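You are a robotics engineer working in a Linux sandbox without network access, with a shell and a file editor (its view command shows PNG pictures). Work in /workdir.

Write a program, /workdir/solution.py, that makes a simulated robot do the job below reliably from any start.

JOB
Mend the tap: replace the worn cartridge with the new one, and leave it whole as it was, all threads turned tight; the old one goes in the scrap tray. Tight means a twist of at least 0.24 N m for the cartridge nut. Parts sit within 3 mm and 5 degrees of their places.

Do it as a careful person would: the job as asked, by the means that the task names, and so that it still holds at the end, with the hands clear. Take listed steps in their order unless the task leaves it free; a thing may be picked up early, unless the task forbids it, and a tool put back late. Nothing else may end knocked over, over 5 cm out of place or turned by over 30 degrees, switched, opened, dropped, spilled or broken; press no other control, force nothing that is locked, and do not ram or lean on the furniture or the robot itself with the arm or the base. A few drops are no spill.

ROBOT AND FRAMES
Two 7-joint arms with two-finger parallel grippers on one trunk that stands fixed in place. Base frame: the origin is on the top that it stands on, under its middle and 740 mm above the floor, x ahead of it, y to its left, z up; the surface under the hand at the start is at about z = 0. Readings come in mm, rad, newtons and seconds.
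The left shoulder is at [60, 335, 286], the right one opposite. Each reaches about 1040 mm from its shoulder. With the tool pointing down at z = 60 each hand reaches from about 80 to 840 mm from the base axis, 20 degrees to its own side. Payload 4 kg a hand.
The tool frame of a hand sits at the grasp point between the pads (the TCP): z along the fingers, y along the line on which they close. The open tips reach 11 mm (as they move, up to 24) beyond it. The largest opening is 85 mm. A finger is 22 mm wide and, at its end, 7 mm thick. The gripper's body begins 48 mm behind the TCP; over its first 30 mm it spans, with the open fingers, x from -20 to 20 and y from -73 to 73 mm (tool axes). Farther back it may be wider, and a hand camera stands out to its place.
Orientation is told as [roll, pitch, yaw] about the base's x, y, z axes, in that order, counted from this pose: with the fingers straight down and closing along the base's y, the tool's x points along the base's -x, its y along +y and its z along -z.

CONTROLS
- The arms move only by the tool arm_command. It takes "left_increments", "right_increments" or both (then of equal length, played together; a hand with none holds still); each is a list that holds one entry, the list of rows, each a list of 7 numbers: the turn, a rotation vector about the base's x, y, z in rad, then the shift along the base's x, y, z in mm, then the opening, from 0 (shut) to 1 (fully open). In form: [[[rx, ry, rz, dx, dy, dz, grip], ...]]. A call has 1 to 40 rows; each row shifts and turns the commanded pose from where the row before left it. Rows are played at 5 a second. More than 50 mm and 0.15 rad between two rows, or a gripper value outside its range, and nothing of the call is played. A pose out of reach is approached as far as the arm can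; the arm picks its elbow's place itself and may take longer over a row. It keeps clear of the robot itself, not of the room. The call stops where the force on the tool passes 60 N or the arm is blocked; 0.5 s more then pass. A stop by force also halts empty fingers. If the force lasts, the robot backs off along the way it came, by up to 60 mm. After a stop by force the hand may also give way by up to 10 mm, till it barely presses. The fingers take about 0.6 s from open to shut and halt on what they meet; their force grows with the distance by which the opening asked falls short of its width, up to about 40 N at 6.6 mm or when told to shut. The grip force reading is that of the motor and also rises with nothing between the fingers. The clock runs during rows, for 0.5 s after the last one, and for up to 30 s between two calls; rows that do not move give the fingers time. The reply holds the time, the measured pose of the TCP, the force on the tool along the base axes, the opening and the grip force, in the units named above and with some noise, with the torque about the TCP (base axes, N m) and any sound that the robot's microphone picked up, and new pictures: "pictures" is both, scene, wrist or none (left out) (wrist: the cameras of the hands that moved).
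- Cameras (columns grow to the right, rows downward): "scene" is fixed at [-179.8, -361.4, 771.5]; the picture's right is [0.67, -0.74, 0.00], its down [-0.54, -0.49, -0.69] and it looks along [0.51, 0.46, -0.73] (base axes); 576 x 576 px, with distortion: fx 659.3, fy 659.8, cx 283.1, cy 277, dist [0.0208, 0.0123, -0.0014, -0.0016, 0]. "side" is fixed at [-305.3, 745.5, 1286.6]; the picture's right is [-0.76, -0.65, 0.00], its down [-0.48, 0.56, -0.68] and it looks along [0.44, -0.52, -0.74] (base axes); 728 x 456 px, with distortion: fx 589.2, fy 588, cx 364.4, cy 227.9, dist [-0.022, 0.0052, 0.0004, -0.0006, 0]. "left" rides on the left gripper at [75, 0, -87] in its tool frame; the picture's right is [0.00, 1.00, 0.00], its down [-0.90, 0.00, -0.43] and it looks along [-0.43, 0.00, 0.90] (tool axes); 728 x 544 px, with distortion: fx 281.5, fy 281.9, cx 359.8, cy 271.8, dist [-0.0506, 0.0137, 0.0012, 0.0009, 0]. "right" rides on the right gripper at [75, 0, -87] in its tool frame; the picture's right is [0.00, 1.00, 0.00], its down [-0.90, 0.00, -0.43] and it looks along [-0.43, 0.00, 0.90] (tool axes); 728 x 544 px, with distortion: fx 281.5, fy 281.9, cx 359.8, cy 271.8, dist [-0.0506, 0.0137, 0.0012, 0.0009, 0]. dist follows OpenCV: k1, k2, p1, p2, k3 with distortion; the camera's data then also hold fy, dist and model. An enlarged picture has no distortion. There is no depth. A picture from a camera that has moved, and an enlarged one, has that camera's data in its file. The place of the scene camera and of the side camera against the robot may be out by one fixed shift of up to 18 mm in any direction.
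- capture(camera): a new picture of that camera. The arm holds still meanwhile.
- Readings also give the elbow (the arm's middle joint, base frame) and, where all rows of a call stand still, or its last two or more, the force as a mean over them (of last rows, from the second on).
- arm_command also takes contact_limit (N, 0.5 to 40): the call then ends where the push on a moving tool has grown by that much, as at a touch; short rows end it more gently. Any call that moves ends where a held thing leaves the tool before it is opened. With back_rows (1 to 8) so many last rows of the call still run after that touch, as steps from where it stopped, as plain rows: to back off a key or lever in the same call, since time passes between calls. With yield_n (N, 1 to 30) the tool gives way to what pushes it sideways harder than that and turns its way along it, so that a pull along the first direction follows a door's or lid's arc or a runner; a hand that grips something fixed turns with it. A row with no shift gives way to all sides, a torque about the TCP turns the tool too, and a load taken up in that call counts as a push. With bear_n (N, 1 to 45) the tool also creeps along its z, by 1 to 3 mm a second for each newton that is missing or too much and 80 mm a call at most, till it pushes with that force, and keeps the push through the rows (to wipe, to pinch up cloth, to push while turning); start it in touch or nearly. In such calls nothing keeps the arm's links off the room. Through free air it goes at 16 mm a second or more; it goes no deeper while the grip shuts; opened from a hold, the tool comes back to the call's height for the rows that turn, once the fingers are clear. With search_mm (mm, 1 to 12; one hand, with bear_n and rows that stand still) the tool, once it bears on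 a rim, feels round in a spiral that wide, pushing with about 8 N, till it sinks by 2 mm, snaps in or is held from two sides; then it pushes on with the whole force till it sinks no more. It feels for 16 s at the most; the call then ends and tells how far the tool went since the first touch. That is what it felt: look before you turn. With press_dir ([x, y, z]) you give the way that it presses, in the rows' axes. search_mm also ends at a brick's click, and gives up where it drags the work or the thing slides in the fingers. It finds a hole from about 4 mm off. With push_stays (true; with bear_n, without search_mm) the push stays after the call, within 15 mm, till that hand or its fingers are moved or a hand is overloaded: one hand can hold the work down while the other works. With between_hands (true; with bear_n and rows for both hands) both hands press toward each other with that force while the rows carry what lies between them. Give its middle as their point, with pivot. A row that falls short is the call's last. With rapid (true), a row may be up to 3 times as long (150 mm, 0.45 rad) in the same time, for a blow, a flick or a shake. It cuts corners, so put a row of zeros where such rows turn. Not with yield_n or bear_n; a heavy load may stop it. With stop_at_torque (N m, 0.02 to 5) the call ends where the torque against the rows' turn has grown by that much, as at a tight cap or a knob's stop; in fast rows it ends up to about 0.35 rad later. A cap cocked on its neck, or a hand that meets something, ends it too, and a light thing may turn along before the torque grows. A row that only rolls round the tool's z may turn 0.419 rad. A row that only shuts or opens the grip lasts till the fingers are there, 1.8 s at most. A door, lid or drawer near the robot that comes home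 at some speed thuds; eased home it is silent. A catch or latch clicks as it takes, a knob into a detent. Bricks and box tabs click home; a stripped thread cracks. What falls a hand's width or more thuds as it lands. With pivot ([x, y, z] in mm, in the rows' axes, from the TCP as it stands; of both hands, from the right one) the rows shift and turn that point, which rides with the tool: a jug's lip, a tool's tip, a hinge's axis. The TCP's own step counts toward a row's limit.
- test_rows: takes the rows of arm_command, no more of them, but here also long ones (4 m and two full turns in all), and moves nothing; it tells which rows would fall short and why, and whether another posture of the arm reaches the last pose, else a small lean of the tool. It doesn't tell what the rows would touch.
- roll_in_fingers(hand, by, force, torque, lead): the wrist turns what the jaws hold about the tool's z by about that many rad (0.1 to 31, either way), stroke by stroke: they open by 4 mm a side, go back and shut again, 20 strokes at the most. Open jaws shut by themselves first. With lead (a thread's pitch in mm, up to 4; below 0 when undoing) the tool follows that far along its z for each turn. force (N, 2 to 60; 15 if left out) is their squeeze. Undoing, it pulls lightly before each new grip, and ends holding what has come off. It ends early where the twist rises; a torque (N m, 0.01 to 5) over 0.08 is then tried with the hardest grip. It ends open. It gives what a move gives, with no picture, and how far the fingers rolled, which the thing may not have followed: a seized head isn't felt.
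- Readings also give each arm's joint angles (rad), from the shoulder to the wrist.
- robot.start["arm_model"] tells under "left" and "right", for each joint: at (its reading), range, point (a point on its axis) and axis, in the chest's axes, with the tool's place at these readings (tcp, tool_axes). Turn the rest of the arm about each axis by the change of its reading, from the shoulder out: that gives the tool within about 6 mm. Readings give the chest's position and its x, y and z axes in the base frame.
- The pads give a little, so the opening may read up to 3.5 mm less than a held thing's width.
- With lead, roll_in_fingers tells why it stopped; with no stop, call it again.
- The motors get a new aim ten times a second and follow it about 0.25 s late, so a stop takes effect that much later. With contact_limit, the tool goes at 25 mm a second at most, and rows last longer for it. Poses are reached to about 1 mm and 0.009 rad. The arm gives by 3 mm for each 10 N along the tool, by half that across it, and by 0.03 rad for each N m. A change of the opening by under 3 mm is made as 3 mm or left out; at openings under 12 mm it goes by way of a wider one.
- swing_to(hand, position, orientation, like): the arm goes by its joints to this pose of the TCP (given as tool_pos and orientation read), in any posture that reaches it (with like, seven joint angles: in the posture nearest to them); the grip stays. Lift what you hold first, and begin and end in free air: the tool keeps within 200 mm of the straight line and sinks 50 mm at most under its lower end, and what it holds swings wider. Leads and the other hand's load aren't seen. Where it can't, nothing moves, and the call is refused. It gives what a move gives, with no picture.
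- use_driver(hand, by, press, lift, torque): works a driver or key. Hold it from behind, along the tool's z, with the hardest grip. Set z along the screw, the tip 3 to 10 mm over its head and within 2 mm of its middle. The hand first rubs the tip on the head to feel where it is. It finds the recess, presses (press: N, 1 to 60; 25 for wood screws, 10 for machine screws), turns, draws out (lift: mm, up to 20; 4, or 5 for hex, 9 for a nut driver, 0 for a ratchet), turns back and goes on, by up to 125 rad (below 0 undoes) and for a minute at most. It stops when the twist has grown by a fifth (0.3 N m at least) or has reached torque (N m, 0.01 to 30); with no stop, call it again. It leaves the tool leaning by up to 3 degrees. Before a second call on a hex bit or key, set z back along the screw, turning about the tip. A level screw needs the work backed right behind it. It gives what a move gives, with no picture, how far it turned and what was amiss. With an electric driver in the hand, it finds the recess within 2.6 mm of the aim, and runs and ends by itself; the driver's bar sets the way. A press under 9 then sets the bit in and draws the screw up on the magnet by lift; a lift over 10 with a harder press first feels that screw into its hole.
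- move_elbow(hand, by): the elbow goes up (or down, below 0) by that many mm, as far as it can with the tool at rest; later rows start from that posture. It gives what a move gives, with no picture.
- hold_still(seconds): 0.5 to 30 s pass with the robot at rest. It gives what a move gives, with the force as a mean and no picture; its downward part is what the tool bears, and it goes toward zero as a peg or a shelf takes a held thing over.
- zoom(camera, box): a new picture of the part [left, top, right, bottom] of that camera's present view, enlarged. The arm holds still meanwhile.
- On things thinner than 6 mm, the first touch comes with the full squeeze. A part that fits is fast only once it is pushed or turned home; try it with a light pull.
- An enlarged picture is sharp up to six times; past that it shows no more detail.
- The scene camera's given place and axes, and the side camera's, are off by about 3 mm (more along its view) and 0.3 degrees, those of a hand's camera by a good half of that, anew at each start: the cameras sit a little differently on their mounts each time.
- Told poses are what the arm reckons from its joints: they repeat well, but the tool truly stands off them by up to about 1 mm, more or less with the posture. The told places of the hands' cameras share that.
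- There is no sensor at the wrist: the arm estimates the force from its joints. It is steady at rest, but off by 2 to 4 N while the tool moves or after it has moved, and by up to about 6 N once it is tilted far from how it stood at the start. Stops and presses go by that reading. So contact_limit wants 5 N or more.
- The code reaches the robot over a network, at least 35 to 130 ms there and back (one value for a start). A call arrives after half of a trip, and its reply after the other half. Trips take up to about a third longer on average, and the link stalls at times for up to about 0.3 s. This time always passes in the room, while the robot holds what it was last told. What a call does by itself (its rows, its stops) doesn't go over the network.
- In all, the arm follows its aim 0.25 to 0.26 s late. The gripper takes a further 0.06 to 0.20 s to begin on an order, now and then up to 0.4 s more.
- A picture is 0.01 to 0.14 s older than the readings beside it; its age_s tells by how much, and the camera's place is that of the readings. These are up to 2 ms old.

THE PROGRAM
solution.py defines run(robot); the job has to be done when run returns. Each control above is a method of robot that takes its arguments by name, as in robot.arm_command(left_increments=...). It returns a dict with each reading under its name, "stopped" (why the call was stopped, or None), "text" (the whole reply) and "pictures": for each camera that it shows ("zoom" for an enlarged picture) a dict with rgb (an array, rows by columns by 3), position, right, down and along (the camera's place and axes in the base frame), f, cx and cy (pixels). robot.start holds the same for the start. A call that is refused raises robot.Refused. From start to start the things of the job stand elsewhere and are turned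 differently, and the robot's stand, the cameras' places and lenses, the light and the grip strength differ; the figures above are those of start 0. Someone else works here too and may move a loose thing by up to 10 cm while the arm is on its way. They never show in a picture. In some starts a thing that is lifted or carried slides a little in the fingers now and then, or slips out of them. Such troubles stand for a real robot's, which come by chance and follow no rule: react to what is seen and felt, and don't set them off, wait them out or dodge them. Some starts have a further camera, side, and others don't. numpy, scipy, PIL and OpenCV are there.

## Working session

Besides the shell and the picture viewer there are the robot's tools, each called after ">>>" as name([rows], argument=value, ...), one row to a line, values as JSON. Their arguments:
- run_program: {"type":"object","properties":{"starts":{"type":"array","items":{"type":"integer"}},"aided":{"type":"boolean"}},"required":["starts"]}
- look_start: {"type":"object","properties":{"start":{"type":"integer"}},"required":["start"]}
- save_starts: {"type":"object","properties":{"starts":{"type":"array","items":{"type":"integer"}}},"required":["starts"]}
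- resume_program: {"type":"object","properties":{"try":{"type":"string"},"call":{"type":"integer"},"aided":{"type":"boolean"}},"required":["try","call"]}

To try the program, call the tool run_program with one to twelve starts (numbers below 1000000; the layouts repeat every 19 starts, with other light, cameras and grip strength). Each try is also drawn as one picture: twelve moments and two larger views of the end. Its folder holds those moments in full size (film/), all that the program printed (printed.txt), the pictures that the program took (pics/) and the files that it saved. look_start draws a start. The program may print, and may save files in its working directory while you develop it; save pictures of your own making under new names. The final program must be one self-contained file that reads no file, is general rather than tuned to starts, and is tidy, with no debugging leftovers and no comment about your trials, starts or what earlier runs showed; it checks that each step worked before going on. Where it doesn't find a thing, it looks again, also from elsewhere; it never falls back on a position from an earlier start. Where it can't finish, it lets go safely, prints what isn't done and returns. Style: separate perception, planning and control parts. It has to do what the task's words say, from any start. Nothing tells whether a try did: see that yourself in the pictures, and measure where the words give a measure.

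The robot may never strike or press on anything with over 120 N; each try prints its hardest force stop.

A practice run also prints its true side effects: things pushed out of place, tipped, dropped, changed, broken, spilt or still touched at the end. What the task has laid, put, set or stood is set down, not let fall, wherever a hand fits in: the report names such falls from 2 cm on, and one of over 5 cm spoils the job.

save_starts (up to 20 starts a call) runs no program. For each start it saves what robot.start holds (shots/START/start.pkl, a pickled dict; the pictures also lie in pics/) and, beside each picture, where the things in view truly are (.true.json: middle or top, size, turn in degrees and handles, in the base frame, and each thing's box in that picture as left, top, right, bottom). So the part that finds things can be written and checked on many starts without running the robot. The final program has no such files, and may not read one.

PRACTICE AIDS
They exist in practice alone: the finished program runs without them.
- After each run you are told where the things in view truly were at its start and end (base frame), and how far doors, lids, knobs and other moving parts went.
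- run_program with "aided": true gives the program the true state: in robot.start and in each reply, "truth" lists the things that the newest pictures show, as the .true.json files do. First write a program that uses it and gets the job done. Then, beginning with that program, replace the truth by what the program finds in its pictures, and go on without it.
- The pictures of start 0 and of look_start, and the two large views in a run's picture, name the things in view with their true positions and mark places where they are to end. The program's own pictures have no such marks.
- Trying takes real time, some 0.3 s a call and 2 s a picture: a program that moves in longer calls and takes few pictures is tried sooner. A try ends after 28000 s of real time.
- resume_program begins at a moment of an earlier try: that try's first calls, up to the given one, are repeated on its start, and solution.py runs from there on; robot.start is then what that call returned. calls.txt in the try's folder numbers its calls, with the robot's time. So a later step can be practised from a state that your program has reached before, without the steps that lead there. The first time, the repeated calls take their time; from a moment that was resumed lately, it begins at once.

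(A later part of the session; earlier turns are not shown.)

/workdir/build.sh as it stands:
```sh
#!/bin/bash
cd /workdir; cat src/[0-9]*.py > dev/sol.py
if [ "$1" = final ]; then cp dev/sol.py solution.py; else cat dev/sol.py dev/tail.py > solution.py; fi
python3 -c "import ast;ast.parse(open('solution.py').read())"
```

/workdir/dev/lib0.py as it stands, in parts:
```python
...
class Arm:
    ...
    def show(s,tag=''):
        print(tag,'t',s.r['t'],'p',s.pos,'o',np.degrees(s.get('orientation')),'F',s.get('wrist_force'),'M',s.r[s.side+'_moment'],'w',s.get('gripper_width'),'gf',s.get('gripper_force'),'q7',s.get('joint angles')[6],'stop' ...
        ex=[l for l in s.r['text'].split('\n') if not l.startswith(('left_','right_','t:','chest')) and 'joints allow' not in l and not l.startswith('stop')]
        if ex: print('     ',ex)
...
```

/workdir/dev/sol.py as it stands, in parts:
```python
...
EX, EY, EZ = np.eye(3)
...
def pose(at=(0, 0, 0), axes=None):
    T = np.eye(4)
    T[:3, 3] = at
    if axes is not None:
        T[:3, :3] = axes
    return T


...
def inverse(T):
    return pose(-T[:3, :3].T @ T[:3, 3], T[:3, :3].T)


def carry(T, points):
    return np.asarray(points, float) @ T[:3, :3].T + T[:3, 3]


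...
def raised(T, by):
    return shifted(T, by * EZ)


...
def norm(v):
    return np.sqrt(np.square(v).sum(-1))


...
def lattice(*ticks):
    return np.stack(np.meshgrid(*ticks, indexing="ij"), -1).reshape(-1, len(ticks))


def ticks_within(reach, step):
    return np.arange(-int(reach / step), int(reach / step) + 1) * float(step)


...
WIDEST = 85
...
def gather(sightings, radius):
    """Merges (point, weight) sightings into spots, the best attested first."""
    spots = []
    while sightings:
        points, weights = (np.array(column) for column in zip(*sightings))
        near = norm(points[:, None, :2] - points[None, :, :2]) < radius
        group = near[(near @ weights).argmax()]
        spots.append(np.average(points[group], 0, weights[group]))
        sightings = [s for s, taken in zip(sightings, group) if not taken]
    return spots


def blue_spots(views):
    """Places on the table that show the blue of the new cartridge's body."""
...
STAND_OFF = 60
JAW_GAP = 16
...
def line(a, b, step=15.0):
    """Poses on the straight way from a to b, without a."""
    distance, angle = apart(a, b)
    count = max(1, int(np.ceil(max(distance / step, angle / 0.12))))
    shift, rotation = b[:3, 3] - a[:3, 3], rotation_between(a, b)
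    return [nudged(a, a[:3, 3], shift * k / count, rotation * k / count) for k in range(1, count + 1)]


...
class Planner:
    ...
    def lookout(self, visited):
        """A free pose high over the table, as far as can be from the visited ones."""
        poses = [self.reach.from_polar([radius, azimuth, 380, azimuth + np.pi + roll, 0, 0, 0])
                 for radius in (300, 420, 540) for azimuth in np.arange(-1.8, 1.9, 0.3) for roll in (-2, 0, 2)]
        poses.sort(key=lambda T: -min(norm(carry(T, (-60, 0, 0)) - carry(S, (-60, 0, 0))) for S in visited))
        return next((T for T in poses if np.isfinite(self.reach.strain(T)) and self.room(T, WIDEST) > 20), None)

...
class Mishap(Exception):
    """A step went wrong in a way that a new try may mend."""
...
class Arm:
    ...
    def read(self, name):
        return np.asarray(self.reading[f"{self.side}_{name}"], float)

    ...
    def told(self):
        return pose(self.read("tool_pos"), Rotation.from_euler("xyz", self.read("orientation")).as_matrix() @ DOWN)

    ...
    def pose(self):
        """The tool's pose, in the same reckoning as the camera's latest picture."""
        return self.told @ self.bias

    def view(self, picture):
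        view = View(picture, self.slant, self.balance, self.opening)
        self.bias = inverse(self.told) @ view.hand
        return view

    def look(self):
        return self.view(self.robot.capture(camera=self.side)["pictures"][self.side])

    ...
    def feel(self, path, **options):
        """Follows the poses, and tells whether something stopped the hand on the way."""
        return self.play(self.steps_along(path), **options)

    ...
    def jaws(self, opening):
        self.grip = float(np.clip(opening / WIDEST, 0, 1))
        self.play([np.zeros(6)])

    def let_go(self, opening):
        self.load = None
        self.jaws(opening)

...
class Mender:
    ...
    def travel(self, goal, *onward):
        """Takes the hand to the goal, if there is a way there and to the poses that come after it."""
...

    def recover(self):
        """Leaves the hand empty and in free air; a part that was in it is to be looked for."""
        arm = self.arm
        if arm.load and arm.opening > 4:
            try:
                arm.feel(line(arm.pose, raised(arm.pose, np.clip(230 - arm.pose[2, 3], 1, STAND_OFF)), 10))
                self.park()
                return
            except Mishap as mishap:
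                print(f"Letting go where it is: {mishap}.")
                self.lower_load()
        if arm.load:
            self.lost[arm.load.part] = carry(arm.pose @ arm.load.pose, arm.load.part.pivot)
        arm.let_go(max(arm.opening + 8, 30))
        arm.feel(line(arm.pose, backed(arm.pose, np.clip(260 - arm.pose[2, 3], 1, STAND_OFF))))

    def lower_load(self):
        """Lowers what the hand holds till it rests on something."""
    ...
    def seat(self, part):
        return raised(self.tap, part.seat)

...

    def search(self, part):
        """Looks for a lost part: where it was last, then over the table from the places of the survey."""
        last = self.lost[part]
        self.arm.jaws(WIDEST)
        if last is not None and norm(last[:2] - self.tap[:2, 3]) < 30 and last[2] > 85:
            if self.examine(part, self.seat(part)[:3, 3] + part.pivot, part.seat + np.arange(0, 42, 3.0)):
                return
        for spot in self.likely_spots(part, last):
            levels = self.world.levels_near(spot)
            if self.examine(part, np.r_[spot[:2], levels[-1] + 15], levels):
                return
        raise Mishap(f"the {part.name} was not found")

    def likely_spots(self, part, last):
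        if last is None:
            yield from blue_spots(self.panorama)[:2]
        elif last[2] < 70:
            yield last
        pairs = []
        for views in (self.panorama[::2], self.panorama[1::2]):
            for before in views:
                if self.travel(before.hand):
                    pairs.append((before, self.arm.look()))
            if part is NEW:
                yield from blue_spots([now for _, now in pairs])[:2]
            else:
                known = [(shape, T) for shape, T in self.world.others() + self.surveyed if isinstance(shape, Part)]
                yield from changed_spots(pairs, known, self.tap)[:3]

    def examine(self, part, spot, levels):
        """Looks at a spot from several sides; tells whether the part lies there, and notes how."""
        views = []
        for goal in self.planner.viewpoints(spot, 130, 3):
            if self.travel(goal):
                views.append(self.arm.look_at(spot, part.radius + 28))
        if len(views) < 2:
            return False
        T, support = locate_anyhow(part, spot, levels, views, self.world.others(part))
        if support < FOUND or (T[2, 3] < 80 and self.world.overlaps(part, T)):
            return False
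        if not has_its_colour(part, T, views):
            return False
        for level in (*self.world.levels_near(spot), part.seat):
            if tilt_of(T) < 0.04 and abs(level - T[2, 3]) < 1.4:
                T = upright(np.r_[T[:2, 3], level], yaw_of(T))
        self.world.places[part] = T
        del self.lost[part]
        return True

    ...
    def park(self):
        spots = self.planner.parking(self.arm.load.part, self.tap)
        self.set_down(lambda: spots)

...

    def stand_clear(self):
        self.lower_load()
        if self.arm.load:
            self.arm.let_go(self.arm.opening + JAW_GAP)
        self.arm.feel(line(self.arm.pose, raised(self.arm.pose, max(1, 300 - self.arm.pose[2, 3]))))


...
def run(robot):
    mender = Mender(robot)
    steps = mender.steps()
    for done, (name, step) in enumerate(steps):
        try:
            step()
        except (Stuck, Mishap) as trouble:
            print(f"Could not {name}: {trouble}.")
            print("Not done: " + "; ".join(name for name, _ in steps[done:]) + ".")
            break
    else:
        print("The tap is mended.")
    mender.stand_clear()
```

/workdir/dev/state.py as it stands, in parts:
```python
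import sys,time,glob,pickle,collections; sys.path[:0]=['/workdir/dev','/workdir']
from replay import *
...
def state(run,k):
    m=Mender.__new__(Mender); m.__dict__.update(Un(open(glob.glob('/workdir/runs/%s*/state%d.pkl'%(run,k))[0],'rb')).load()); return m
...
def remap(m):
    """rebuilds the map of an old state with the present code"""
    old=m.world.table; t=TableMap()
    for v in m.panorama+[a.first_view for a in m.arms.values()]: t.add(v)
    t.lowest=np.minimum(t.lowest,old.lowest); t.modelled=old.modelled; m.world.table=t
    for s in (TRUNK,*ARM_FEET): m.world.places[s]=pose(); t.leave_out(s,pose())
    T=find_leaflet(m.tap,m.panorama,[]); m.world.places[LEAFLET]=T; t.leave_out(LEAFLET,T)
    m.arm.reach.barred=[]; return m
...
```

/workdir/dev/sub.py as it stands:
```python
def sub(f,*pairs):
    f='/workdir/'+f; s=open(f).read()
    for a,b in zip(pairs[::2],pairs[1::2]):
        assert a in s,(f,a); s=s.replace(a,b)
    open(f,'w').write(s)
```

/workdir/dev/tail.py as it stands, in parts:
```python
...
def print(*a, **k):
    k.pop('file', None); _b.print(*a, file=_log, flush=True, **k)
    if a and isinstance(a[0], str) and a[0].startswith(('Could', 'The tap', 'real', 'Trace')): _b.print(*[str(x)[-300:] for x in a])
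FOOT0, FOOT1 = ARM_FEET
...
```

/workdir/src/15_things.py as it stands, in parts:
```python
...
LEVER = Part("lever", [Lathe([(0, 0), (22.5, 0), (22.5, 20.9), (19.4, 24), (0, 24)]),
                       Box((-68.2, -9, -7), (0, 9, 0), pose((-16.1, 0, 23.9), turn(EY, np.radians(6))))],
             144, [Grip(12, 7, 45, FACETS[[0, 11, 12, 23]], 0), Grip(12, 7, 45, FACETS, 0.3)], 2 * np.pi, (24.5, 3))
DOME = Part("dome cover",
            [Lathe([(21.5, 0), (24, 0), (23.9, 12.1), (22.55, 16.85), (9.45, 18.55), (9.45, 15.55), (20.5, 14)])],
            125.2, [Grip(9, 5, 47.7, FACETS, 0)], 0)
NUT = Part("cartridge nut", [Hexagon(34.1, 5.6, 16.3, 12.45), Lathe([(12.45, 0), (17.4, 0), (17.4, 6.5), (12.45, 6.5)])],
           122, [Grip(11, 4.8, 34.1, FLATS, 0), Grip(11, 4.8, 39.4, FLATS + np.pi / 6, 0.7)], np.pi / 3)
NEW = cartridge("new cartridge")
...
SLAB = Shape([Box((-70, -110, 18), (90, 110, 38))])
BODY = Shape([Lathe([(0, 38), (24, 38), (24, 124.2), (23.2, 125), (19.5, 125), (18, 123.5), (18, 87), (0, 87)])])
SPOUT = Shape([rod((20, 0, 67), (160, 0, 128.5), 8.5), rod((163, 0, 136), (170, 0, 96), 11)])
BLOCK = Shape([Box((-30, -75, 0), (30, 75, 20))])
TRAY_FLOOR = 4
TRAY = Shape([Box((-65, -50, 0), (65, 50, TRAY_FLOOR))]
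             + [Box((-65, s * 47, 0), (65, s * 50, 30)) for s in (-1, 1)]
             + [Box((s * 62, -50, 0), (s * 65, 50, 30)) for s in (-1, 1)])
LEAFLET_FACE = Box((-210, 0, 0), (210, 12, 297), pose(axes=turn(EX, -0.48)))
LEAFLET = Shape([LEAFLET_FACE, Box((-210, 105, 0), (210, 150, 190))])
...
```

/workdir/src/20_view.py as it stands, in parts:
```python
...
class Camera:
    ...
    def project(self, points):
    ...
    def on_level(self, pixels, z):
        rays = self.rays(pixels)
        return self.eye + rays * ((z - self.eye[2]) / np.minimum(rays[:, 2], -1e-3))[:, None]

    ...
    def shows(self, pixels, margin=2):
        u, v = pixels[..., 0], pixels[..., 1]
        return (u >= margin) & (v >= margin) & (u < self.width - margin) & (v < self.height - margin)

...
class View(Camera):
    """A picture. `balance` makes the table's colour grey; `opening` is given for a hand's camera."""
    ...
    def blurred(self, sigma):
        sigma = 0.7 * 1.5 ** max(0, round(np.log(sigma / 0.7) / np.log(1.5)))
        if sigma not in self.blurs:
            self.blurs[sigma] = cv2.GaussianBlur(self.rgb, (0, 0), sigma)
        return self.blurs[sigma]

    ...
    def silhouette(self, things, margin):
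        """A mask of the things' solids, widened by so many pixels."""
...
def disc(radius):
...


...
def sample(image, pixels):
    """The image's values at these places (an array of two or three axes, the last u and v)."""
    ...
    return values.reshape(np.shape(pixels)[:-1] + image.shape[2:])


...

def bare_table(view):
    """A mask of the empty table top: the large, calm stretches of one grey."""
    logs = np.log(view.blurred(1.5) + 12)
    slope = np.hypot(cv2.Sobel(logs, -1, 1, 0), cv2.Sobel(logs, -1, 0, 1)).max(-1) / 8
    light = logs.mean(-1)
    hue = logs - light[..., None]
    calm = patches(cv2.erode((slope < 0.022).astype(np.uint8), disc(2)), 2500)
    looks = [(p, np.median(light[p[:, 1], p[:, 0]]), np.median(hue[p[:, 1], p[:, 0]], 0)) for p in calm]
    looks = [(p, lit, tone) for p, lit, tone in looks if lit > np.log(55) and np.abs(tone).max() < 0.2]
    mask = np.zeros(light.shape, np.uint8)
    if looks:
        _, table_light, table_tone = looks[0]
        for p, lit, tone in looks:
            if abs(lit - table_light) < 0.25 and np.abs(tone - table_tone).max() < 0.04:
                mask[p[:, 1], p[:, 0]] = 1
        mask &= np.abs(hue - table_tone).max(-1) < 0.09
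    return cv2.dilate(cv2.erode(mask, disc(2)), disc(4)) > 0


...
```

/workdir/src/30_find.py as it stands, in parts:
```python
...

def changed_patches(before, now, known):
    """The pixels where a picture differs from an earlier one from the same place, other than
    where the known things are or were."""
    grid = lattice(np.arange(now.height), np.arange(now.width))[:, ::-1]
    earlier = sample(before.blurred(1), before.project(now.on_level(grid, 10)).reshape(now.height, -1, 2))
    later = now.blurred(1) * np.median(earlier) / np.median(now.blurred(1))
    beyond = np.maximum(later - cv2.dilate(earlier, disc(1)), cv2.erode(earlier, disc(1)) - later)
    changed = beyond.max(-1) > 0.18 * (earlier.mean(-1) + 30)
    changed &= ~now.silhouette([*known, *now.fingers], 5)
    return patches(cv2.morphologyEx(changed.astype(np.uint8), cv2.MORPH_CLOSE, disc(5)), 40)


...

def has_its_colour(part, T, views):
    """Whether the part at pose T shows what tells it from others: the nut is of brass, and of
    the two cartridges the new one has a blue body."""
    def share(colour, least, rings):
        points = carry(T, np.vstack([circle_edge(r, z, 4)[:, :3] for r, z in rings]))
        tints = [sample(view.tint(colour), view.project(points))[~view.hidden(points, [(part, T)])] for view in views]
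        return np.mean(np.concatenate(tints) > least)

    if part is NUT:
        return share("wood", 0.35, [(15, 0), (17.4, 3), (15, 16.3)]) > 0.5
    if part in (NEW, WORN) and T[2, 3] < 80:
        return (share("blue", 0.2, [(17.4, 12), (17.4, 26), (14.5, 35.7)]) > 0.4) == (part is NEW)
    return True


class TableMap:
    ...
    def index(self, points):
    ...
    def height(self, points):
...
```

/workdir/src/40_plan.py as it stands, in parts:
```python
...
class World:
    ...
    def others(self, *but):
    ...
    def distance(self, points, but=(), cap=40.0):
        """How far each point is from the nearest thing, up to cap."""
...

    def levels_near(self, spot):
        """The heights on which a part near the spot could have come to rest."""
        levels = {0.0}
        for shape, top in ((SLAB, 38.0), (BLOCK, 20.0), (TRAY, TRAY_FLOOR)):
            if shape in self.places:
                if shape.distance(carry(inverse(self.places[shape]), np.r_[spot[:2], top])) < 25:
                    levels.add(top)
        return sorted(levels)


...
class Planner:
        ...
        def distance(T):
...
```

```bash
cd /workdir; cat > dev/srch.py <<'E'
import sys,json; sys.path.insert(0,'/workdir/dev')
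from state import *
from PIL import Image
CASES=[('024_start12',4,NEW,(200,113)),('025_start9',0,LEVER,(192,-38)),('025_start9',5,NUT,(367,72)),('028_start11',5,NUT,(104,47)),('028_start13',6,DOME,(472,-123)),('028_start15',5,NUT,(544,9)),('028_start18',5,NUT,(480,-340)),('028_start31',5,NUT,(417,-169)),('025_start8',4,NEW,(328,-67))]
def load(run,k,part):
    m=state(run,k); m.world.places.pop(part); d='/workdir/runs/%s/'%run
    import re
    calls={int(a):int(b) for a,b in re.findall(r'== step (\d) done.* call (\d+)',open(d+'log.txt').read())}
    pairs={}
    for f in sorted(glob.glob(d+'pics/*_%s.json'%m.arm.side),key=lambda f:int(f.split('/')[-1].split('_')[0])):
        n=int(f.split('/')[-1].split('_')[0]); j=json.load(open(f))
        if not calls[k]<n<calls.get(k+1,1e9): continue
        for i,b in enumerate(m.panorama):
            if norm(b.told[:3,3]-j['position'])<8 and i not in pairs:
                j['rgb']=np.array(Image.open(f[:-4]+'png').convert('RGB')); pairs[i]=(b,View(j,m.arm.slant,m.arm.balance,85))
    return m,list(pairs.values())
E
cat > /tmp/e7.py <<'E'
import sys; sys.path.insert(0,'/workdir/dev')
from sub import sub
s=open('/workdir/src/30_find.py').read()
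def cut(a,b): return s[s.index(a):s.index(b)]
sub('src/30_find.py',cut('def changed_patches(','def has_its_colour('),'''def new_edges(before, now):
    """A mask of the edges that an earlier picture from the same place did not show. Shadows are too soft for it."""
    grid = lattice(np.arange(now.height), np.arange(now.width))[:, ::-1]
    earlier = sample(steepness(before, 0.7), before.project(now.on_level(grid, 10)).reshape(now.height, -1, 2))
    return steepness(now, 0.7) > 1.3 * cv2.dilate(earlier, disc(2)) + 0.035


def changed_spots(pairs, known, places):
    """Those of the places where pairs of (earlier, later) views show something new, the plainest first."""
    votes, views = np.zeros(len(places)), np.zeros(len(places))
    for before, now in pairs:
        clear = ~now.silhouette([*known, *now.fingers], 4)
        pixels = now.project(places)
        views += now.shows(pixels) * sample(clear.astype(np.float32), pixels)
        density = cv2.GaussianBlur((new_edges(before, now) & clear).astype(np.float32), (0, 0), 9)
        votes += now.shows(pixels) * np.sqrt(sample(density, pixels))
    votes /= views + 1
    while votes.max() > 0.08:
        spot = places[votes.argmax()]
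        votes[norm(places - spot) < 45] = 0
        yield spot


''')
sub('src/20_view.py','''def bare_table(view):
    """A mask of the empty table top: the large, calm stretches of one grey."""
    logs = np.log(view.blurred(1.5) + 12)
    slope = np.hypot(cv2.Sobel(logs, -1, 1, 0), cv2.Sobel(logs, -1, 0, 1)).max(-1) / 8
''','''def steepness(view, blur):
    """By what share the colour changes from pixel to pixel."""
    logs = np.log(view.blurred(blur) + 12)
    return np.hypot(cv2.Sobel(logs, -1, 1, 0), cv2.Sobel(logs, -1, 0, 1)).max(-1) / 8


def bare_table(view):
    """A mask of the empty table top: the large, calm stretches of one grey."""
    logs = np.log(view.blurred(1.5) + 12)
''','(slope < 0.022)','(steepness(view, 1.5) < 0.022)')
sub('src/40_plan.py','''    def levels_near(''','''    def resting_places(self, middle):
        """Points all over the table and what is on it, where a small part could lie."""
        places = middle + lattice(ticks_within(650, 6), ticks_within(650, 6), [12])
        places[:, 2] += self.table.height(places)
        for shape, top in TOPS:
            if shape in self.places:
                on_top = carry(inverse(self.places[shape]), places * (1, 1, 0) + (top - 1) * EZ)
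                places[shape.distance(on_top) < 0, 2] = top + 12
        return places[places[:, 2] < 80]

    def levels_near(''','for shape, top in ((SLAB, 38.0), (BLOCK, 20.0), (TRAY, TRAY_FLOOR)):','for shape, top in TOPS:')
sub('src/15_things.py','LEAFLET_FACE = ','TOPS = (SLAB, 38), (BLOCK, 20), (TRAY, TRAY_FLOOR)\nLEAFLET_FACE = ')
E
python3 /tmp/e7.py; ./build.sh; cat > /tmp/t4.py <<'E'
import sys; sys.path.insert(0,'/workdir/dev')
from srch import *
ims=[]
for run,k,part,truth in CASES:
    m,pairs=load(run,k,part); m=remap(m)
    if not pairs: print(run,'no pairs'); continue
    known=[(s,T) for s,T in m.world.others()+m.surveyed if isinstance(s,Part) or s in (BODY,SPOUT)]
    t0=time.time(); sp=list(itertools.islice(changed_spots(pairs[:3],known,m.world.resting_places(m.tap[:3,3])),5))
    print(run,part.name,len(pairs),truth,[(s.round().astype(int).tolist(),round(norm(s[:2]-truth))) for s in sp],'%.1f'%(time.time()-t0))
    c=np.r_[truth,10]; b,v=min(pairs,key=lambda p:norm(p[1].project(c)-(364,200)))
    im=np.clip(v.rgb,0,255).astype(np.uint8); im[new_edges(b,v)&~v.silhouette([*known,*v.fingers],4)]=(0,255,0)
    for i,s in enumerate(sp): cv2.putText(im,str(i),tuple(v.project(s).astype(int).tolist()),0,.8,(255,0,255),2)
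    ims.append(cv2.resize(im,(480,360),interpolation=cv2.INTER_AREA))
while len(ims)%4: ims.append(ims[0]*0)
cv2.imwrite('/workdir/m.png',np.vstack([np.hstack(ims[i:i+4]) for i in range(0,len(ims),4)])[...,::-1])
E
python3 /tmp/t4.py
```

```text
024_start12 new cartridge 1 (200, 113) [([174, 67, 12], 53), ([204, 109, 12], 6), ([150, 187, 12], 89), ([180, 19, 12], 96), ([36, 373, 12], 307)] 0.2
025_start9 lever 1 (192, -38) [([225, -129, 12], 97), ([201, -39, 12], 10), ([237, 21, 12], 74), ([255, -111, 50], 97), ([255, 3, 50], 75)] 0.2
025_start9 cartridge nut 3 (367, 72) [([351, 93, 12], 26), ([93, -153, 16], 354), ([237, 9, 12], 144), ([381, 57, 12], 21), ([213, -51, 12], 197)] 0.5
028_start11 cartridge nut 3 (104, 47) [([66, -135, 16], 186), ([120, 39, 12], 18), ([222, -165, 12], 243), ([78, 57, 12], 28), ([114, 87, 12], 41)] 0.4
028_start13 dome cover 3 (472, -123) [([187, -84, 16], 288), ([475, -132, 12], 10), ([523, -126, 12], 51), ([373, 372, 12], 505), ([403, 330, 12], 458)] 0.4
028_start15 cartridge nut 3 (544, 9) [([123, -95, 16], 434), ([129, 1, 12], 415), ([285, -125, 12], 292), ([399, 343, 12], 364), ([87, -17, 12], 458)] 0.4
028_start18 cartridge nut 5 (480, -340) [([468, -364, 12], 27), ([252, -430, 16], 245), ([420, -376, 12], 70), ([486, -322, 12], 19), ([372, -376, 12], 114)] 0.4
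028_start31 cartridge nut 5 (417, -169) [([192, 24, 12], 296), ([30, 150, 16], 501), ([414, -168, 12], 3), ([492, 42, 12], 223), ([384, -132, 12], 49)] 0.4
025_start8 new cartridge 3 (328, -67) [([108, 143, 16], 304), ([306, -91, 12], 33), ([-42, 125, 12], 416), ([306, -139, 12], 75), ([348, -73, 12], 21)] 0.5
```

View /workdir/m.png

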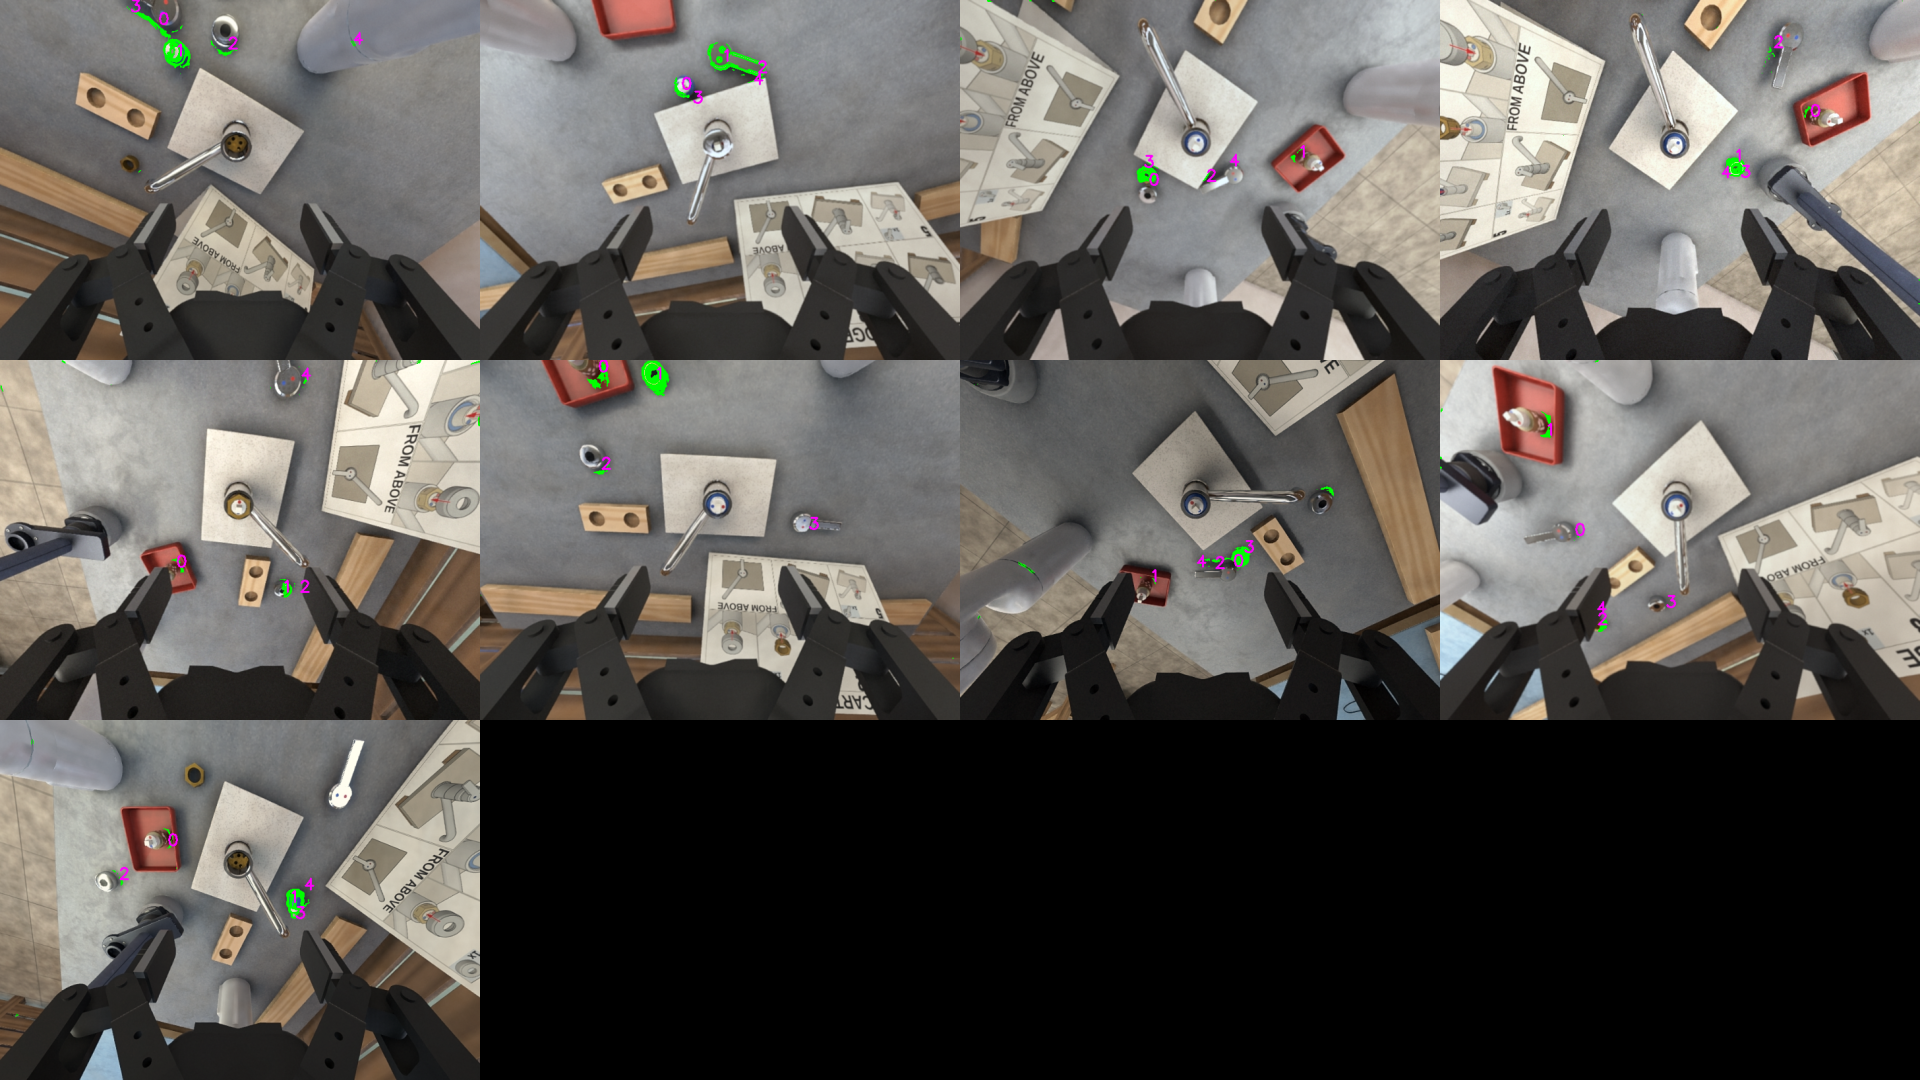

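```bash
cd /workdir; cat > /tmp/e8.py <<'E'
import sys; sys.path.insert(0,'/workdir/dev')
from sub import sub
s=open('/workdir/src/30_find.py').read()
def cut(a,b): return s[s.index(a):s.index(b)]
sub('src/30_find.py',cut('def new_edges(','def has_its_colour('),'''def new_edges(before, now):
    """From 0 to 1, how plainly each pixel shows an edge that an earlier picture from the same
    place did not. A shadow's edge is too soft to count for much."""
    grid = lattice(np.arange(now.height), np.arange(now.width))[:, ::-1]
    earlier = sample(steepness(before, 0.7), before.project(now.on_level(grid, 10)).reshape(now.height, -1, 2))
    return np.clip((steepness(now, 0.7) - 1.3 * cv2.dilate(earlier, disc(2)) - 0.04) / 0.08, 0, 1)


def changed_spots(pairs, known, places):
    """Those of the places where pairs of (earlier, later) views show something new, the plainest first."""
    votes, views = np.zeros(len(places)), np.zeros(len(places))
    for before, now in pairs:
        clear = (~now.silhouette([*known, *now.fingers], 5)).astype(np.float32)
        pixels = now.project(places)
        seen = now.shows(pixels) * sample(cv2.GaussianBlur(clear, (0, 0), 4), pixels)
        votes += seen * sample(cv2.GaussianBlur(new_edges(before, now) * clear, (0, 0), 8), pixels) ** 0.7
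        views += seen
    votes /= views + 1.5
    while votes.max() > 0.035:
        spot = places[votes.argmax()]
        yield spot, votes.max()
        votes[norm(places - spot) < 45] = 0


''')
sub('dev/srch.py',"NUT,(544,9)","NUT,(123,0)")
sub('../tmp/t4.py',"round(norm(s[:2]-truth))) for s in sp]","round(norm(s[:2]-truth)),round(float(v),3)) for s,v in sp]","    c=np.r_[truth","    continue\n    c=np.r_[truth","while len(ims)","sys.exit()\nwhile len(ims)")
E
python3 /tmp/e8.py; ./build.sh; python3 /tmp/t4.py
```

```text
024_start12 new cartridge 1 (200, 113) [([204, 109, 12], 6, 0.234), ([174, 43, 12], 75, 0.049)] 0.2
025_start9 lever 1 (192, -38) [([207, -39, 12], 15, 0.174), ([237, 15, 12], 70, 0.158), ([225, -141, 12], 109, 0.093), ([165, -57, 12], 33, 0.054), ([255, -3, 50], 72, 0.039)] 0.2
025_start9 cartridge nut 3 (367, 72) [([369, 69, 12], 4, 0.411), ([363, 27, 50], 45, 0.115), ([99, -147, 16], 346, 0.079), ([249, 3, 12], 136, 0.069)] 0.4
028_start11 cartridge nut 3 (104, 47) [([108, 51, 12], 6, 0.432), ([78, -135, 16], 184, 0.061), ([66, 33, 12], 40, 0.059), ([18, -117, 16], 185, 0.047), ([36, -15, 12], 92, 0.039)] 0.4
028_start13 dome cover 3 (472, -123) [([487, -120, 12], 15, 0.259), ([199, -90, 16], 275, 0.071), ([505, -162, 12], 51, 0.062), ([457, -84, 12], 42, 0.052)] 0.4
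028_start15 cartridge nut 3 (123, 0) [([129, 1, 12], 6, 0.496), ([87, -17, 12], 40, 0.089), ([141, -107, 16], 109, 0.068), ([93, 31, 12], 43, 0.038), ([171, 19, 12], 51, 0.036)] 0.4
028_start18 cartridge nut 5 (480, -340) [([480, -340, 12], 0, 0.498), ([258, -418, 16], 235, 0.063), ([498, -298, 12], 46, 0.048), ([522, -358, 12], 46, 0.047), ([438, -322, 12], 46, 0.042)] 0.5
028_start31 cartridge nut 5 (417, -169) [([414, -168, 12], 3, 0.284), ([384, -132, 12], 49, 0.036)] 0.4
025_start8 new cartridge 3 (328, -67) [([324, -73, 12], 7, 0.302), ([306, -115, 12], 53, 0.243), ([354, -109, 12], 50, 0.066), ([126, 155, 16], 300, 0.052), ([-18, 443, 12], 616, 0.038)] 0.4
```

```bash
cd /workdir; cat > /tmp/e9.py <<'E'
import sys; sys.path.insert(0,'/workdir/dev')
from sub import sub
sub('src/30_find.py','def changed_spots(pairs, known, places):','def changed_spots(pairs, known, places, least):','''    while votes.max() > 0.035:
        spot = places[votes.argmax()]
        yield spot, votes.max()
        votes[norm(places - spot) < 45] = 0
''','''    spots = []
    while votes.max() > least and len(spots) < 3:
        spots.append(places[votes.argmax()])
        votes[norm(places - spots[-1]) < 45] = 0
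    return spots
''')
s=open('/workdir/src/60_task.py').read()
def cut(a,b): return s[s.index(a):s.index(b)]
sub('src/60_task.py',cut('    def search(','    def examine('),'''    def search(self, part):
        """Looks for a lost part at one likely spot after the other."""
        last, tried = self.lost[part], []
        self.arm.jaws(WIDEST)
        if last is not None and norm(last[:2] - self.tap[:2, 3]) < 30 and last[2] > 85:
            if self.examine(part, self.seat(part)[:3, 3] + part.pivot, part.seat + np.arange(0, 42, 3.0)):
                return
        for spot in self.likely_spots(part, last):
            if all(norm(spot[:2] - other[:2]) > 12 for other in tried):
                tried.append(spot)
                levels = self.world.levels_near(spot)
                if self.examine(part, np.r_[spot[:2], levels[-1] + 15], levels):
                    return
        raise Mishap(f"the {part.name} was not found")

    def likely_spots(self, part, last):
        """Where the part was last; then what has changed since the survey, as seen from the places
        of the survey and at last from others."""
        if last is None:
            yield from blue_spots(self.panorama)[:2]
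        elif last[2] < 70:
            yield last
        places, pairs = self.world.resting_places(self.tap[:3, 3]), []
        known = [(shape, T) for shape, T in self.world.others() + self.surveyed
                 if isinstance(shape, Part) and shape is not part or shape in (BODY, SPOUT)]
        for least, views in ((0.1, self.panorama[::2]), (0.04, self.panorama[1::2])):
            pairs += [(before, self.arm.look()) for before in views if self.travel(before.hand)]
            yield from blue_spots([now for _, now in pairs])[:1] if part is NEW else []
            yield from changed_spots(pairs, known, places, least)
        visited = [view.hand for view in self.panorama]
        for _ in range(4):
            visited.append(self.planner.lookout(visited))
            if visited[-1] is None:
                break
            if self.travel(visited[-1]):
                now = self.arm.look()
                before = min(self.panorama, key=lambda view: norm(view.eye - now.eye))
                yield from changed_spots([(before, now)], self.world.others(), places, 0.12)[:2]

''',
cut('    def recover(','        if arm.load:\n            self.lost['),'''    def recover(self):
        """Leaves the hand empty and in free air; a part that was in it is to be looked for."""
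        arm = self.arm
        for _ in range(2):
            if arm.load and arm.opening > 4:
                try:
                    arm.feel(line(arm.pose, raised(arm.pose, np.clip(230 - arm.pose[2, 3], 1, STAND_OFF)), 10))
                    self.park()
                    return
                except Mishap as mishap:
                    print(f"Could not set it aside: {mishap}.")
        self.lower_load()
''',
'''    def stand_clear(self):
        self.lower_load()
        if self.arm.load:
            self.arm.let_go(self.arm.opening + JAW_GAP)
        self.arm.feel(line(self.arm.pose, raised(self.arm.pose, max(1, 300 - self.arm.pose[2, 3]))))
''','''    def stand_clear(self):
        if self.arm.load:
            self.recover()
        self.arm.feel(line(self.arm.pose, raised(self.arm.pose, max(1, 300 - self.arm.pose[2, 3]))))
''','''    mender.stand_clear()''','''    try:
        mender.stand_clear()
    except Mishap as mishap:
        print(f"Could not draw the hand clear: {mishap}.")''')
sub('dev/tail.py',"startswith(('Could', 'The tap', 'real', 'Trace'))","startswith(('Could', 'The tap', 'real', 'Trace', 'Trying'))")
E
python3 /tmp/e9.py; ./build.sh; python3 -m pyflakes dev/sol.py 2>&1 | head; mkdir -p /tmp/mcdir; export OMP_NUM_THREADS=1 OPENBLAS_NUM_THREADS=1; (nice -n 19 python3 dev/mc.py 3 > /tmp/mc.out 2>&1 &)
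```

```text
python3.13: No module named pyflakes
```

>>> run_program(starts=[27,22,11,14,15,18,23,31,19,20,26,28])

```text
start 27: the simulator could not run this start; take another

start 22: the program ran to its end; ended at 642 s after 339 calls; force stops 0; side effects: none; picture: runs/029_start22/film.png
truly, at the start (base frame, mm): new cartridge middle [441.0, -275.0, 34.0], turned 19.0 degrees; dome cover middle [354.0, -184.0, 134.0], turned -45.0 degrees; tap lever middle [331.0, -206.0, 160.0], turned -45.0 degrees; scrap top [264.0, -486.0, 4.0], turned -63.0 degrees; scrap tray middle [264.0, -486.0, 15.0], turned -63.0 degrees; leaflet middle [390.0, 123.0, 133.0], turned -31.0 degrees
truly, at the end (base frame, mm): new cartridge middle [353.0, -184.0, 121.0], turned -44.0 degrees; dome cover middle [354.0, -184.0, 134.0], turned -38.0 degrees; tap lever middle [331.0, -206.0, 160.0], turned -45.0 degrees; worn cartridge middle [260.0, -489.0, 38.0], turned 164.0 degrees; scrap top [264.0, -486.0, 4.0], turned -63.0 degrees; leaflet middle [390.0, 123.0, 133.0], turned -31.0 degrees; scrap tray middle [264.0, -486.0, 15.0], turned -63.0 degrees
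Trying again: stopped in row 31 (right hand): the held thing left the tool; the commanded pose is now the measured one.
Could not set it aside: the cartridge nut has slipped out of the fingers.
The tap is mended.
real 1865s cpu 74s calls 248

start 11: the program ran to its end; ended at 586 s after 320 calls; force stops 0; side effects: none; picture: runs/029_start11/film.png
truly, at the start (base frame, mm): new cartridge middle [290.0, -115.0, 34.0], turned -21.0 degrees; dome cover middle [270.0, 70.0, 134.0], turned -90.0 degrees; tap lever middle [239.0, 70.0, 160.0], turned -90.0 degrees; scrap top [39.0, -166.0, 4.0], turned -113.0 degrees; leaflet middle [514.0, 272.0, 133.0], turned -80.0 degrees
truly, at the end (base frame, mm): new cartridge middle [270.0, 70.0, 121.0], turned -91.0 degrees; dome cover middle [270.0, 70.0, 134.0], turned -90.0 degrees; tap lever middle [239.0, 70.0, 160.0], turned -91.0 degrees; worn cartridge middle [51.0, -143.0, 38.0], turned -115.0 degrees; scrap top [39.0, -166.0, 4.0], turned -113.0 degrees; leaflet middle [514.0, 272.0, 133.0], turned -80.0 degrees; scrap tray middle [39.0, -166.0, 15.0], turned -113.0 degrees
The tap is mended.
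real 1722s cpu 76s calls 240

start 14: the program ran to its end; ended at 732 s after 361 calls; force stops 0; side effects: none; picture: runs/029_start14/film.png
truly, at the start (base frame, mm): new cartridge middle [465.0, -266.0, 34.0], turned 57.0 degrees; dome cover middle [354.0, -184.0, 134.0], turned -45.0 degrees; tap lever middle [331.0, -206.0, 160.0], turned -45.0 degrees; scrap top [241.0, -477.0, 4.0], turned -41.0 degrees; leaflet middle [413.0, 130.0, 133.0], turned -49.0 degrees; scrap tray middle [241.0, -477.0, 15.0], turned -41.0 degrees
truly, at the end (base frame, mm): new cartridge middle [354.0, -184.0, 121.0], turned -44.0 degrees; dome cover middle [354.0, -184.0, 134.0], turned -45.0 degrees; tap lever middle [332.0, -206.0, 160.0], turned -44.0 degrees; worn cartridge middle [263.0, -493.0, 38.0], turned -37.0 degrees; scrap top [241.0, -477.0, 4.0], turned -41.0 degrees; leaflet middle [413.0, 130.0, 133.0], turned -49.0 degrees; scrap tray middle [241.0, -477.0, 15.0], turned -41.0 degrees
Trying again: the lever has slipped out of the fingers.
The tap is mended.
real 2025s cpu 185s calls 260

start 15: the simulator could not run this start; take another

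start 18: the program ran to its end; ended at 760 s after 394 calls; force stops 0; side effects: none; picture: runs/029_start18/film.png
truly, at the start (base frame, mm): new cartridge middle [327.0, -347.0, 34.0], turned 169.0 degrees; dome cover middle [354.0, -184.0, 134.0], turned -45.0 degrees; tap lever middle [331.0, -206.0, 160.0], turned -45.0 degrees; scrap top [238.0, -447.0, 4.0], turned -6.0 degrees; scrap tray middle [238.0, -447.0, 15.0], turned -6.0 degrees; leaflet middle [382.0, 136.0, 133.0], turned -35.0 degrees
truly, at the end (base frame, mm): new cartridge middle [353.0, -184.0, 121.0], turned -43.0 degrees; dome cover middle [354.0, -184.0, 134.0], turned -39.0 degrees; tap lever middle [331.0, -206.0, 160.0], turned -45.0 degrees; worn cartridge middle [239.0, -447.0, 38.0], turned -93.0 degrees; scrap top [238.0, -447.0, 4.0], turned -6.0 degrees; leaflet middle [382.0, 136.0, 133.0], turned -35.0 degrees; scrap tray middle [238.0, -447.0, 15.0], turned -6.0 degrees
Trying again: the cartridge nut has slipped out of the fingers.
Trying again: the dome cover has slipped out of the fingers.
Trying again: the dome cover has slipped out of the fingers.
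The tap is mended.
real 1954s cpu 88s calls 281

start 23: the program ran to its end; ended at 723 s after 358 calls; force stops 0; side effects: none; picture: runs/029_start23/film.png
truly, at the start (base frame, mm): new cartridge middle [499.0, -266.0, 34.0], turned 74.0 degrees; dome cover middle [270.0, -30.0, 134.0], turned -90.0 degrees; tap lever middle [239.0, -30.0, 160.0], turned -90.0 degrees; scrap top [53.0, -142.0, 4.0], turned -105.0 degrees; leaflet middle [582.0, 164.0, 133.0], turned -79.0 degrees
truly, at the end (base frame, mm): new cartridge middle [270.0, -30.0, 121.0], turned -90.0 degrees; dome cover middle [270.0, -30.0, 134.0], turned -89.0 degrees; tap lever middle [239.0, -30.0, 160.0], turned -89.0 degrees; worn cartridge middle [52.0, -139.0, 38.0], turned -58.0 degrees; scrap top [53.0, -142.0, 4.0], turned -105.0 degrees; scrap tray middle [53.0, -142.0, 15.0], turned -105.0 degrees; leaflet middle [582.0, 164.0, 133.0], turned -79.0 degrees
Trying again: the new cartridge is not where it was.
The tap is mended.
real 1922s cpu 93s calls 258

start 31: the program ran to its end; ended at 608 s after 316 calls; force stops 0; side effects: none; picture: runs/029_start31/film.png
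truly, at the start (base frame, mm): new cartridge middle [262.0, 59.0, 34.0], turned 15.0 degrees; dome cover middle [270.0, 270.0, 134.0], turned -90.0 degrees; tap lever middle [239.0, 270.0, 160.0], turned -90.0 degrees; scrap top [2.0, 151.0, 4.0], turned -55.0 degrees; leaflet middle [557.0, 454.0, 133.0], turned -105.0 degrees; pine offcut middle [610.0, -90.0, 10.0], turned -91.0 degrees
truly, at the end (base frame, mm): new cartridge middle [270.0, 270.0, 121.0], turned -90.0 degrees; dome cover middle [270.0, 270.0, 134.0], turned -90.0 degrees; tap lever middle [239.0, 270.0, 160.0], turned -89.0 degrees; worn cartridge middle [2.0, 153.0, 38.0], turned -55.0 degrees; scrap top [2.0, 151.0, 4.0], turned -55.0 degrees; leaflet middle [557.0, 454.0, 133.0], turned -105.0 degrees; scrap tray middle [2.0, 151.0, 15.0], turned -55.0 degrees
The tap is mended.
real 1783s cpu 72s calls 236

start 19: the simulator could not run this start; take another

start 20: the program ran to its end; ended at 606 s after 321 calls; force stops 0; side effects: none; picture: runs/029_start20/film.png
truly, at the start (base frame, mm): new cartridge middle [299.0, -90.0, 34.0], turned -72.0 degrees; dome cover middle [320.0, 120.0, 134.0], turned -90.0 degrees; tap lever middle [289.0, 120.0, 160.0], turned -90.0 degrees; scrap top [179.0, 18.0, 4.0], turned -92.0 degrees; leaflet middle [585.0, 349.0, 133.0], turned -90.0 degrees; scrap tray middle [179.0, 18.0, 15.0], turned -92.0 degrees
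truly, at the end (base frame, mm): new cartridge middle [320.0, 120.0, 121.0], turned -91.0 degrees; dome cover middle [320.0, 120.0, 134.0], turned -91.0 degrees; tap lever middle [289.0, 120.0, 160.0], turned -91.0 degrees; worn cartridge middle [179.0, 19.0, 38.0], turned -91.0 degrees; scrap top [179.0, 18.0, 4.0], turned -92.0 degrees; scrap tray middle [179.0, 18.0, 15.0], turned -92.0 degrees; leaflet middle [585.0, 349.0, 133.0], turned -90.0 degrees
The tap is mended.
real 1759s cpu 75s calls 239

start 26: the program ran to its end; ended at 446 s after 259 calls; force stops 0; side effects: none; picture: runs/029_start26/film.png
truly, at the start (base frame, mm): new cartridge middle [526.0, -124.0, 34.0], turned 44.0 degrees; dome cover middle [320.0, 120.0, 134.0], turned -90.0 degrees; tap lever middle [289.0, 120.0, 160.0], turned -90.0 degrees; scrap top [163.0, -150.0, 4.0], turned -78.0 degrees; scrap tray middle [163.0, -150.0, 15.0], turned -78.0 degrees
truly, at the end (base frame, mm): new cartridge middle [526.0, -124.0, 34.0], turned 44.0 degrees; cartridge nut middle [178.0, 0.0, 8.0], turned -90.0 degrees; dome cover middle [399.0, 499.0, 9.0], turned 0.0 degrees; tap lever middle [393.0, 364.0, 16.0], turned -60.0 degrees; worn cartridge middle [169.0, -121.0, 38.0], turned -32.0 degrees; scrap top [163.0, -150.0, 4.0], turned -78.0 degrees; scrap tray middle [163.0, -150.0, 15.0], turned -78.0 degrees
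Could not put in the new cartridge: there is no way to take hold of the new cartridge.
real 1605s cpu 135s calls 123

start 28: the simulator could not run this start; take another
```

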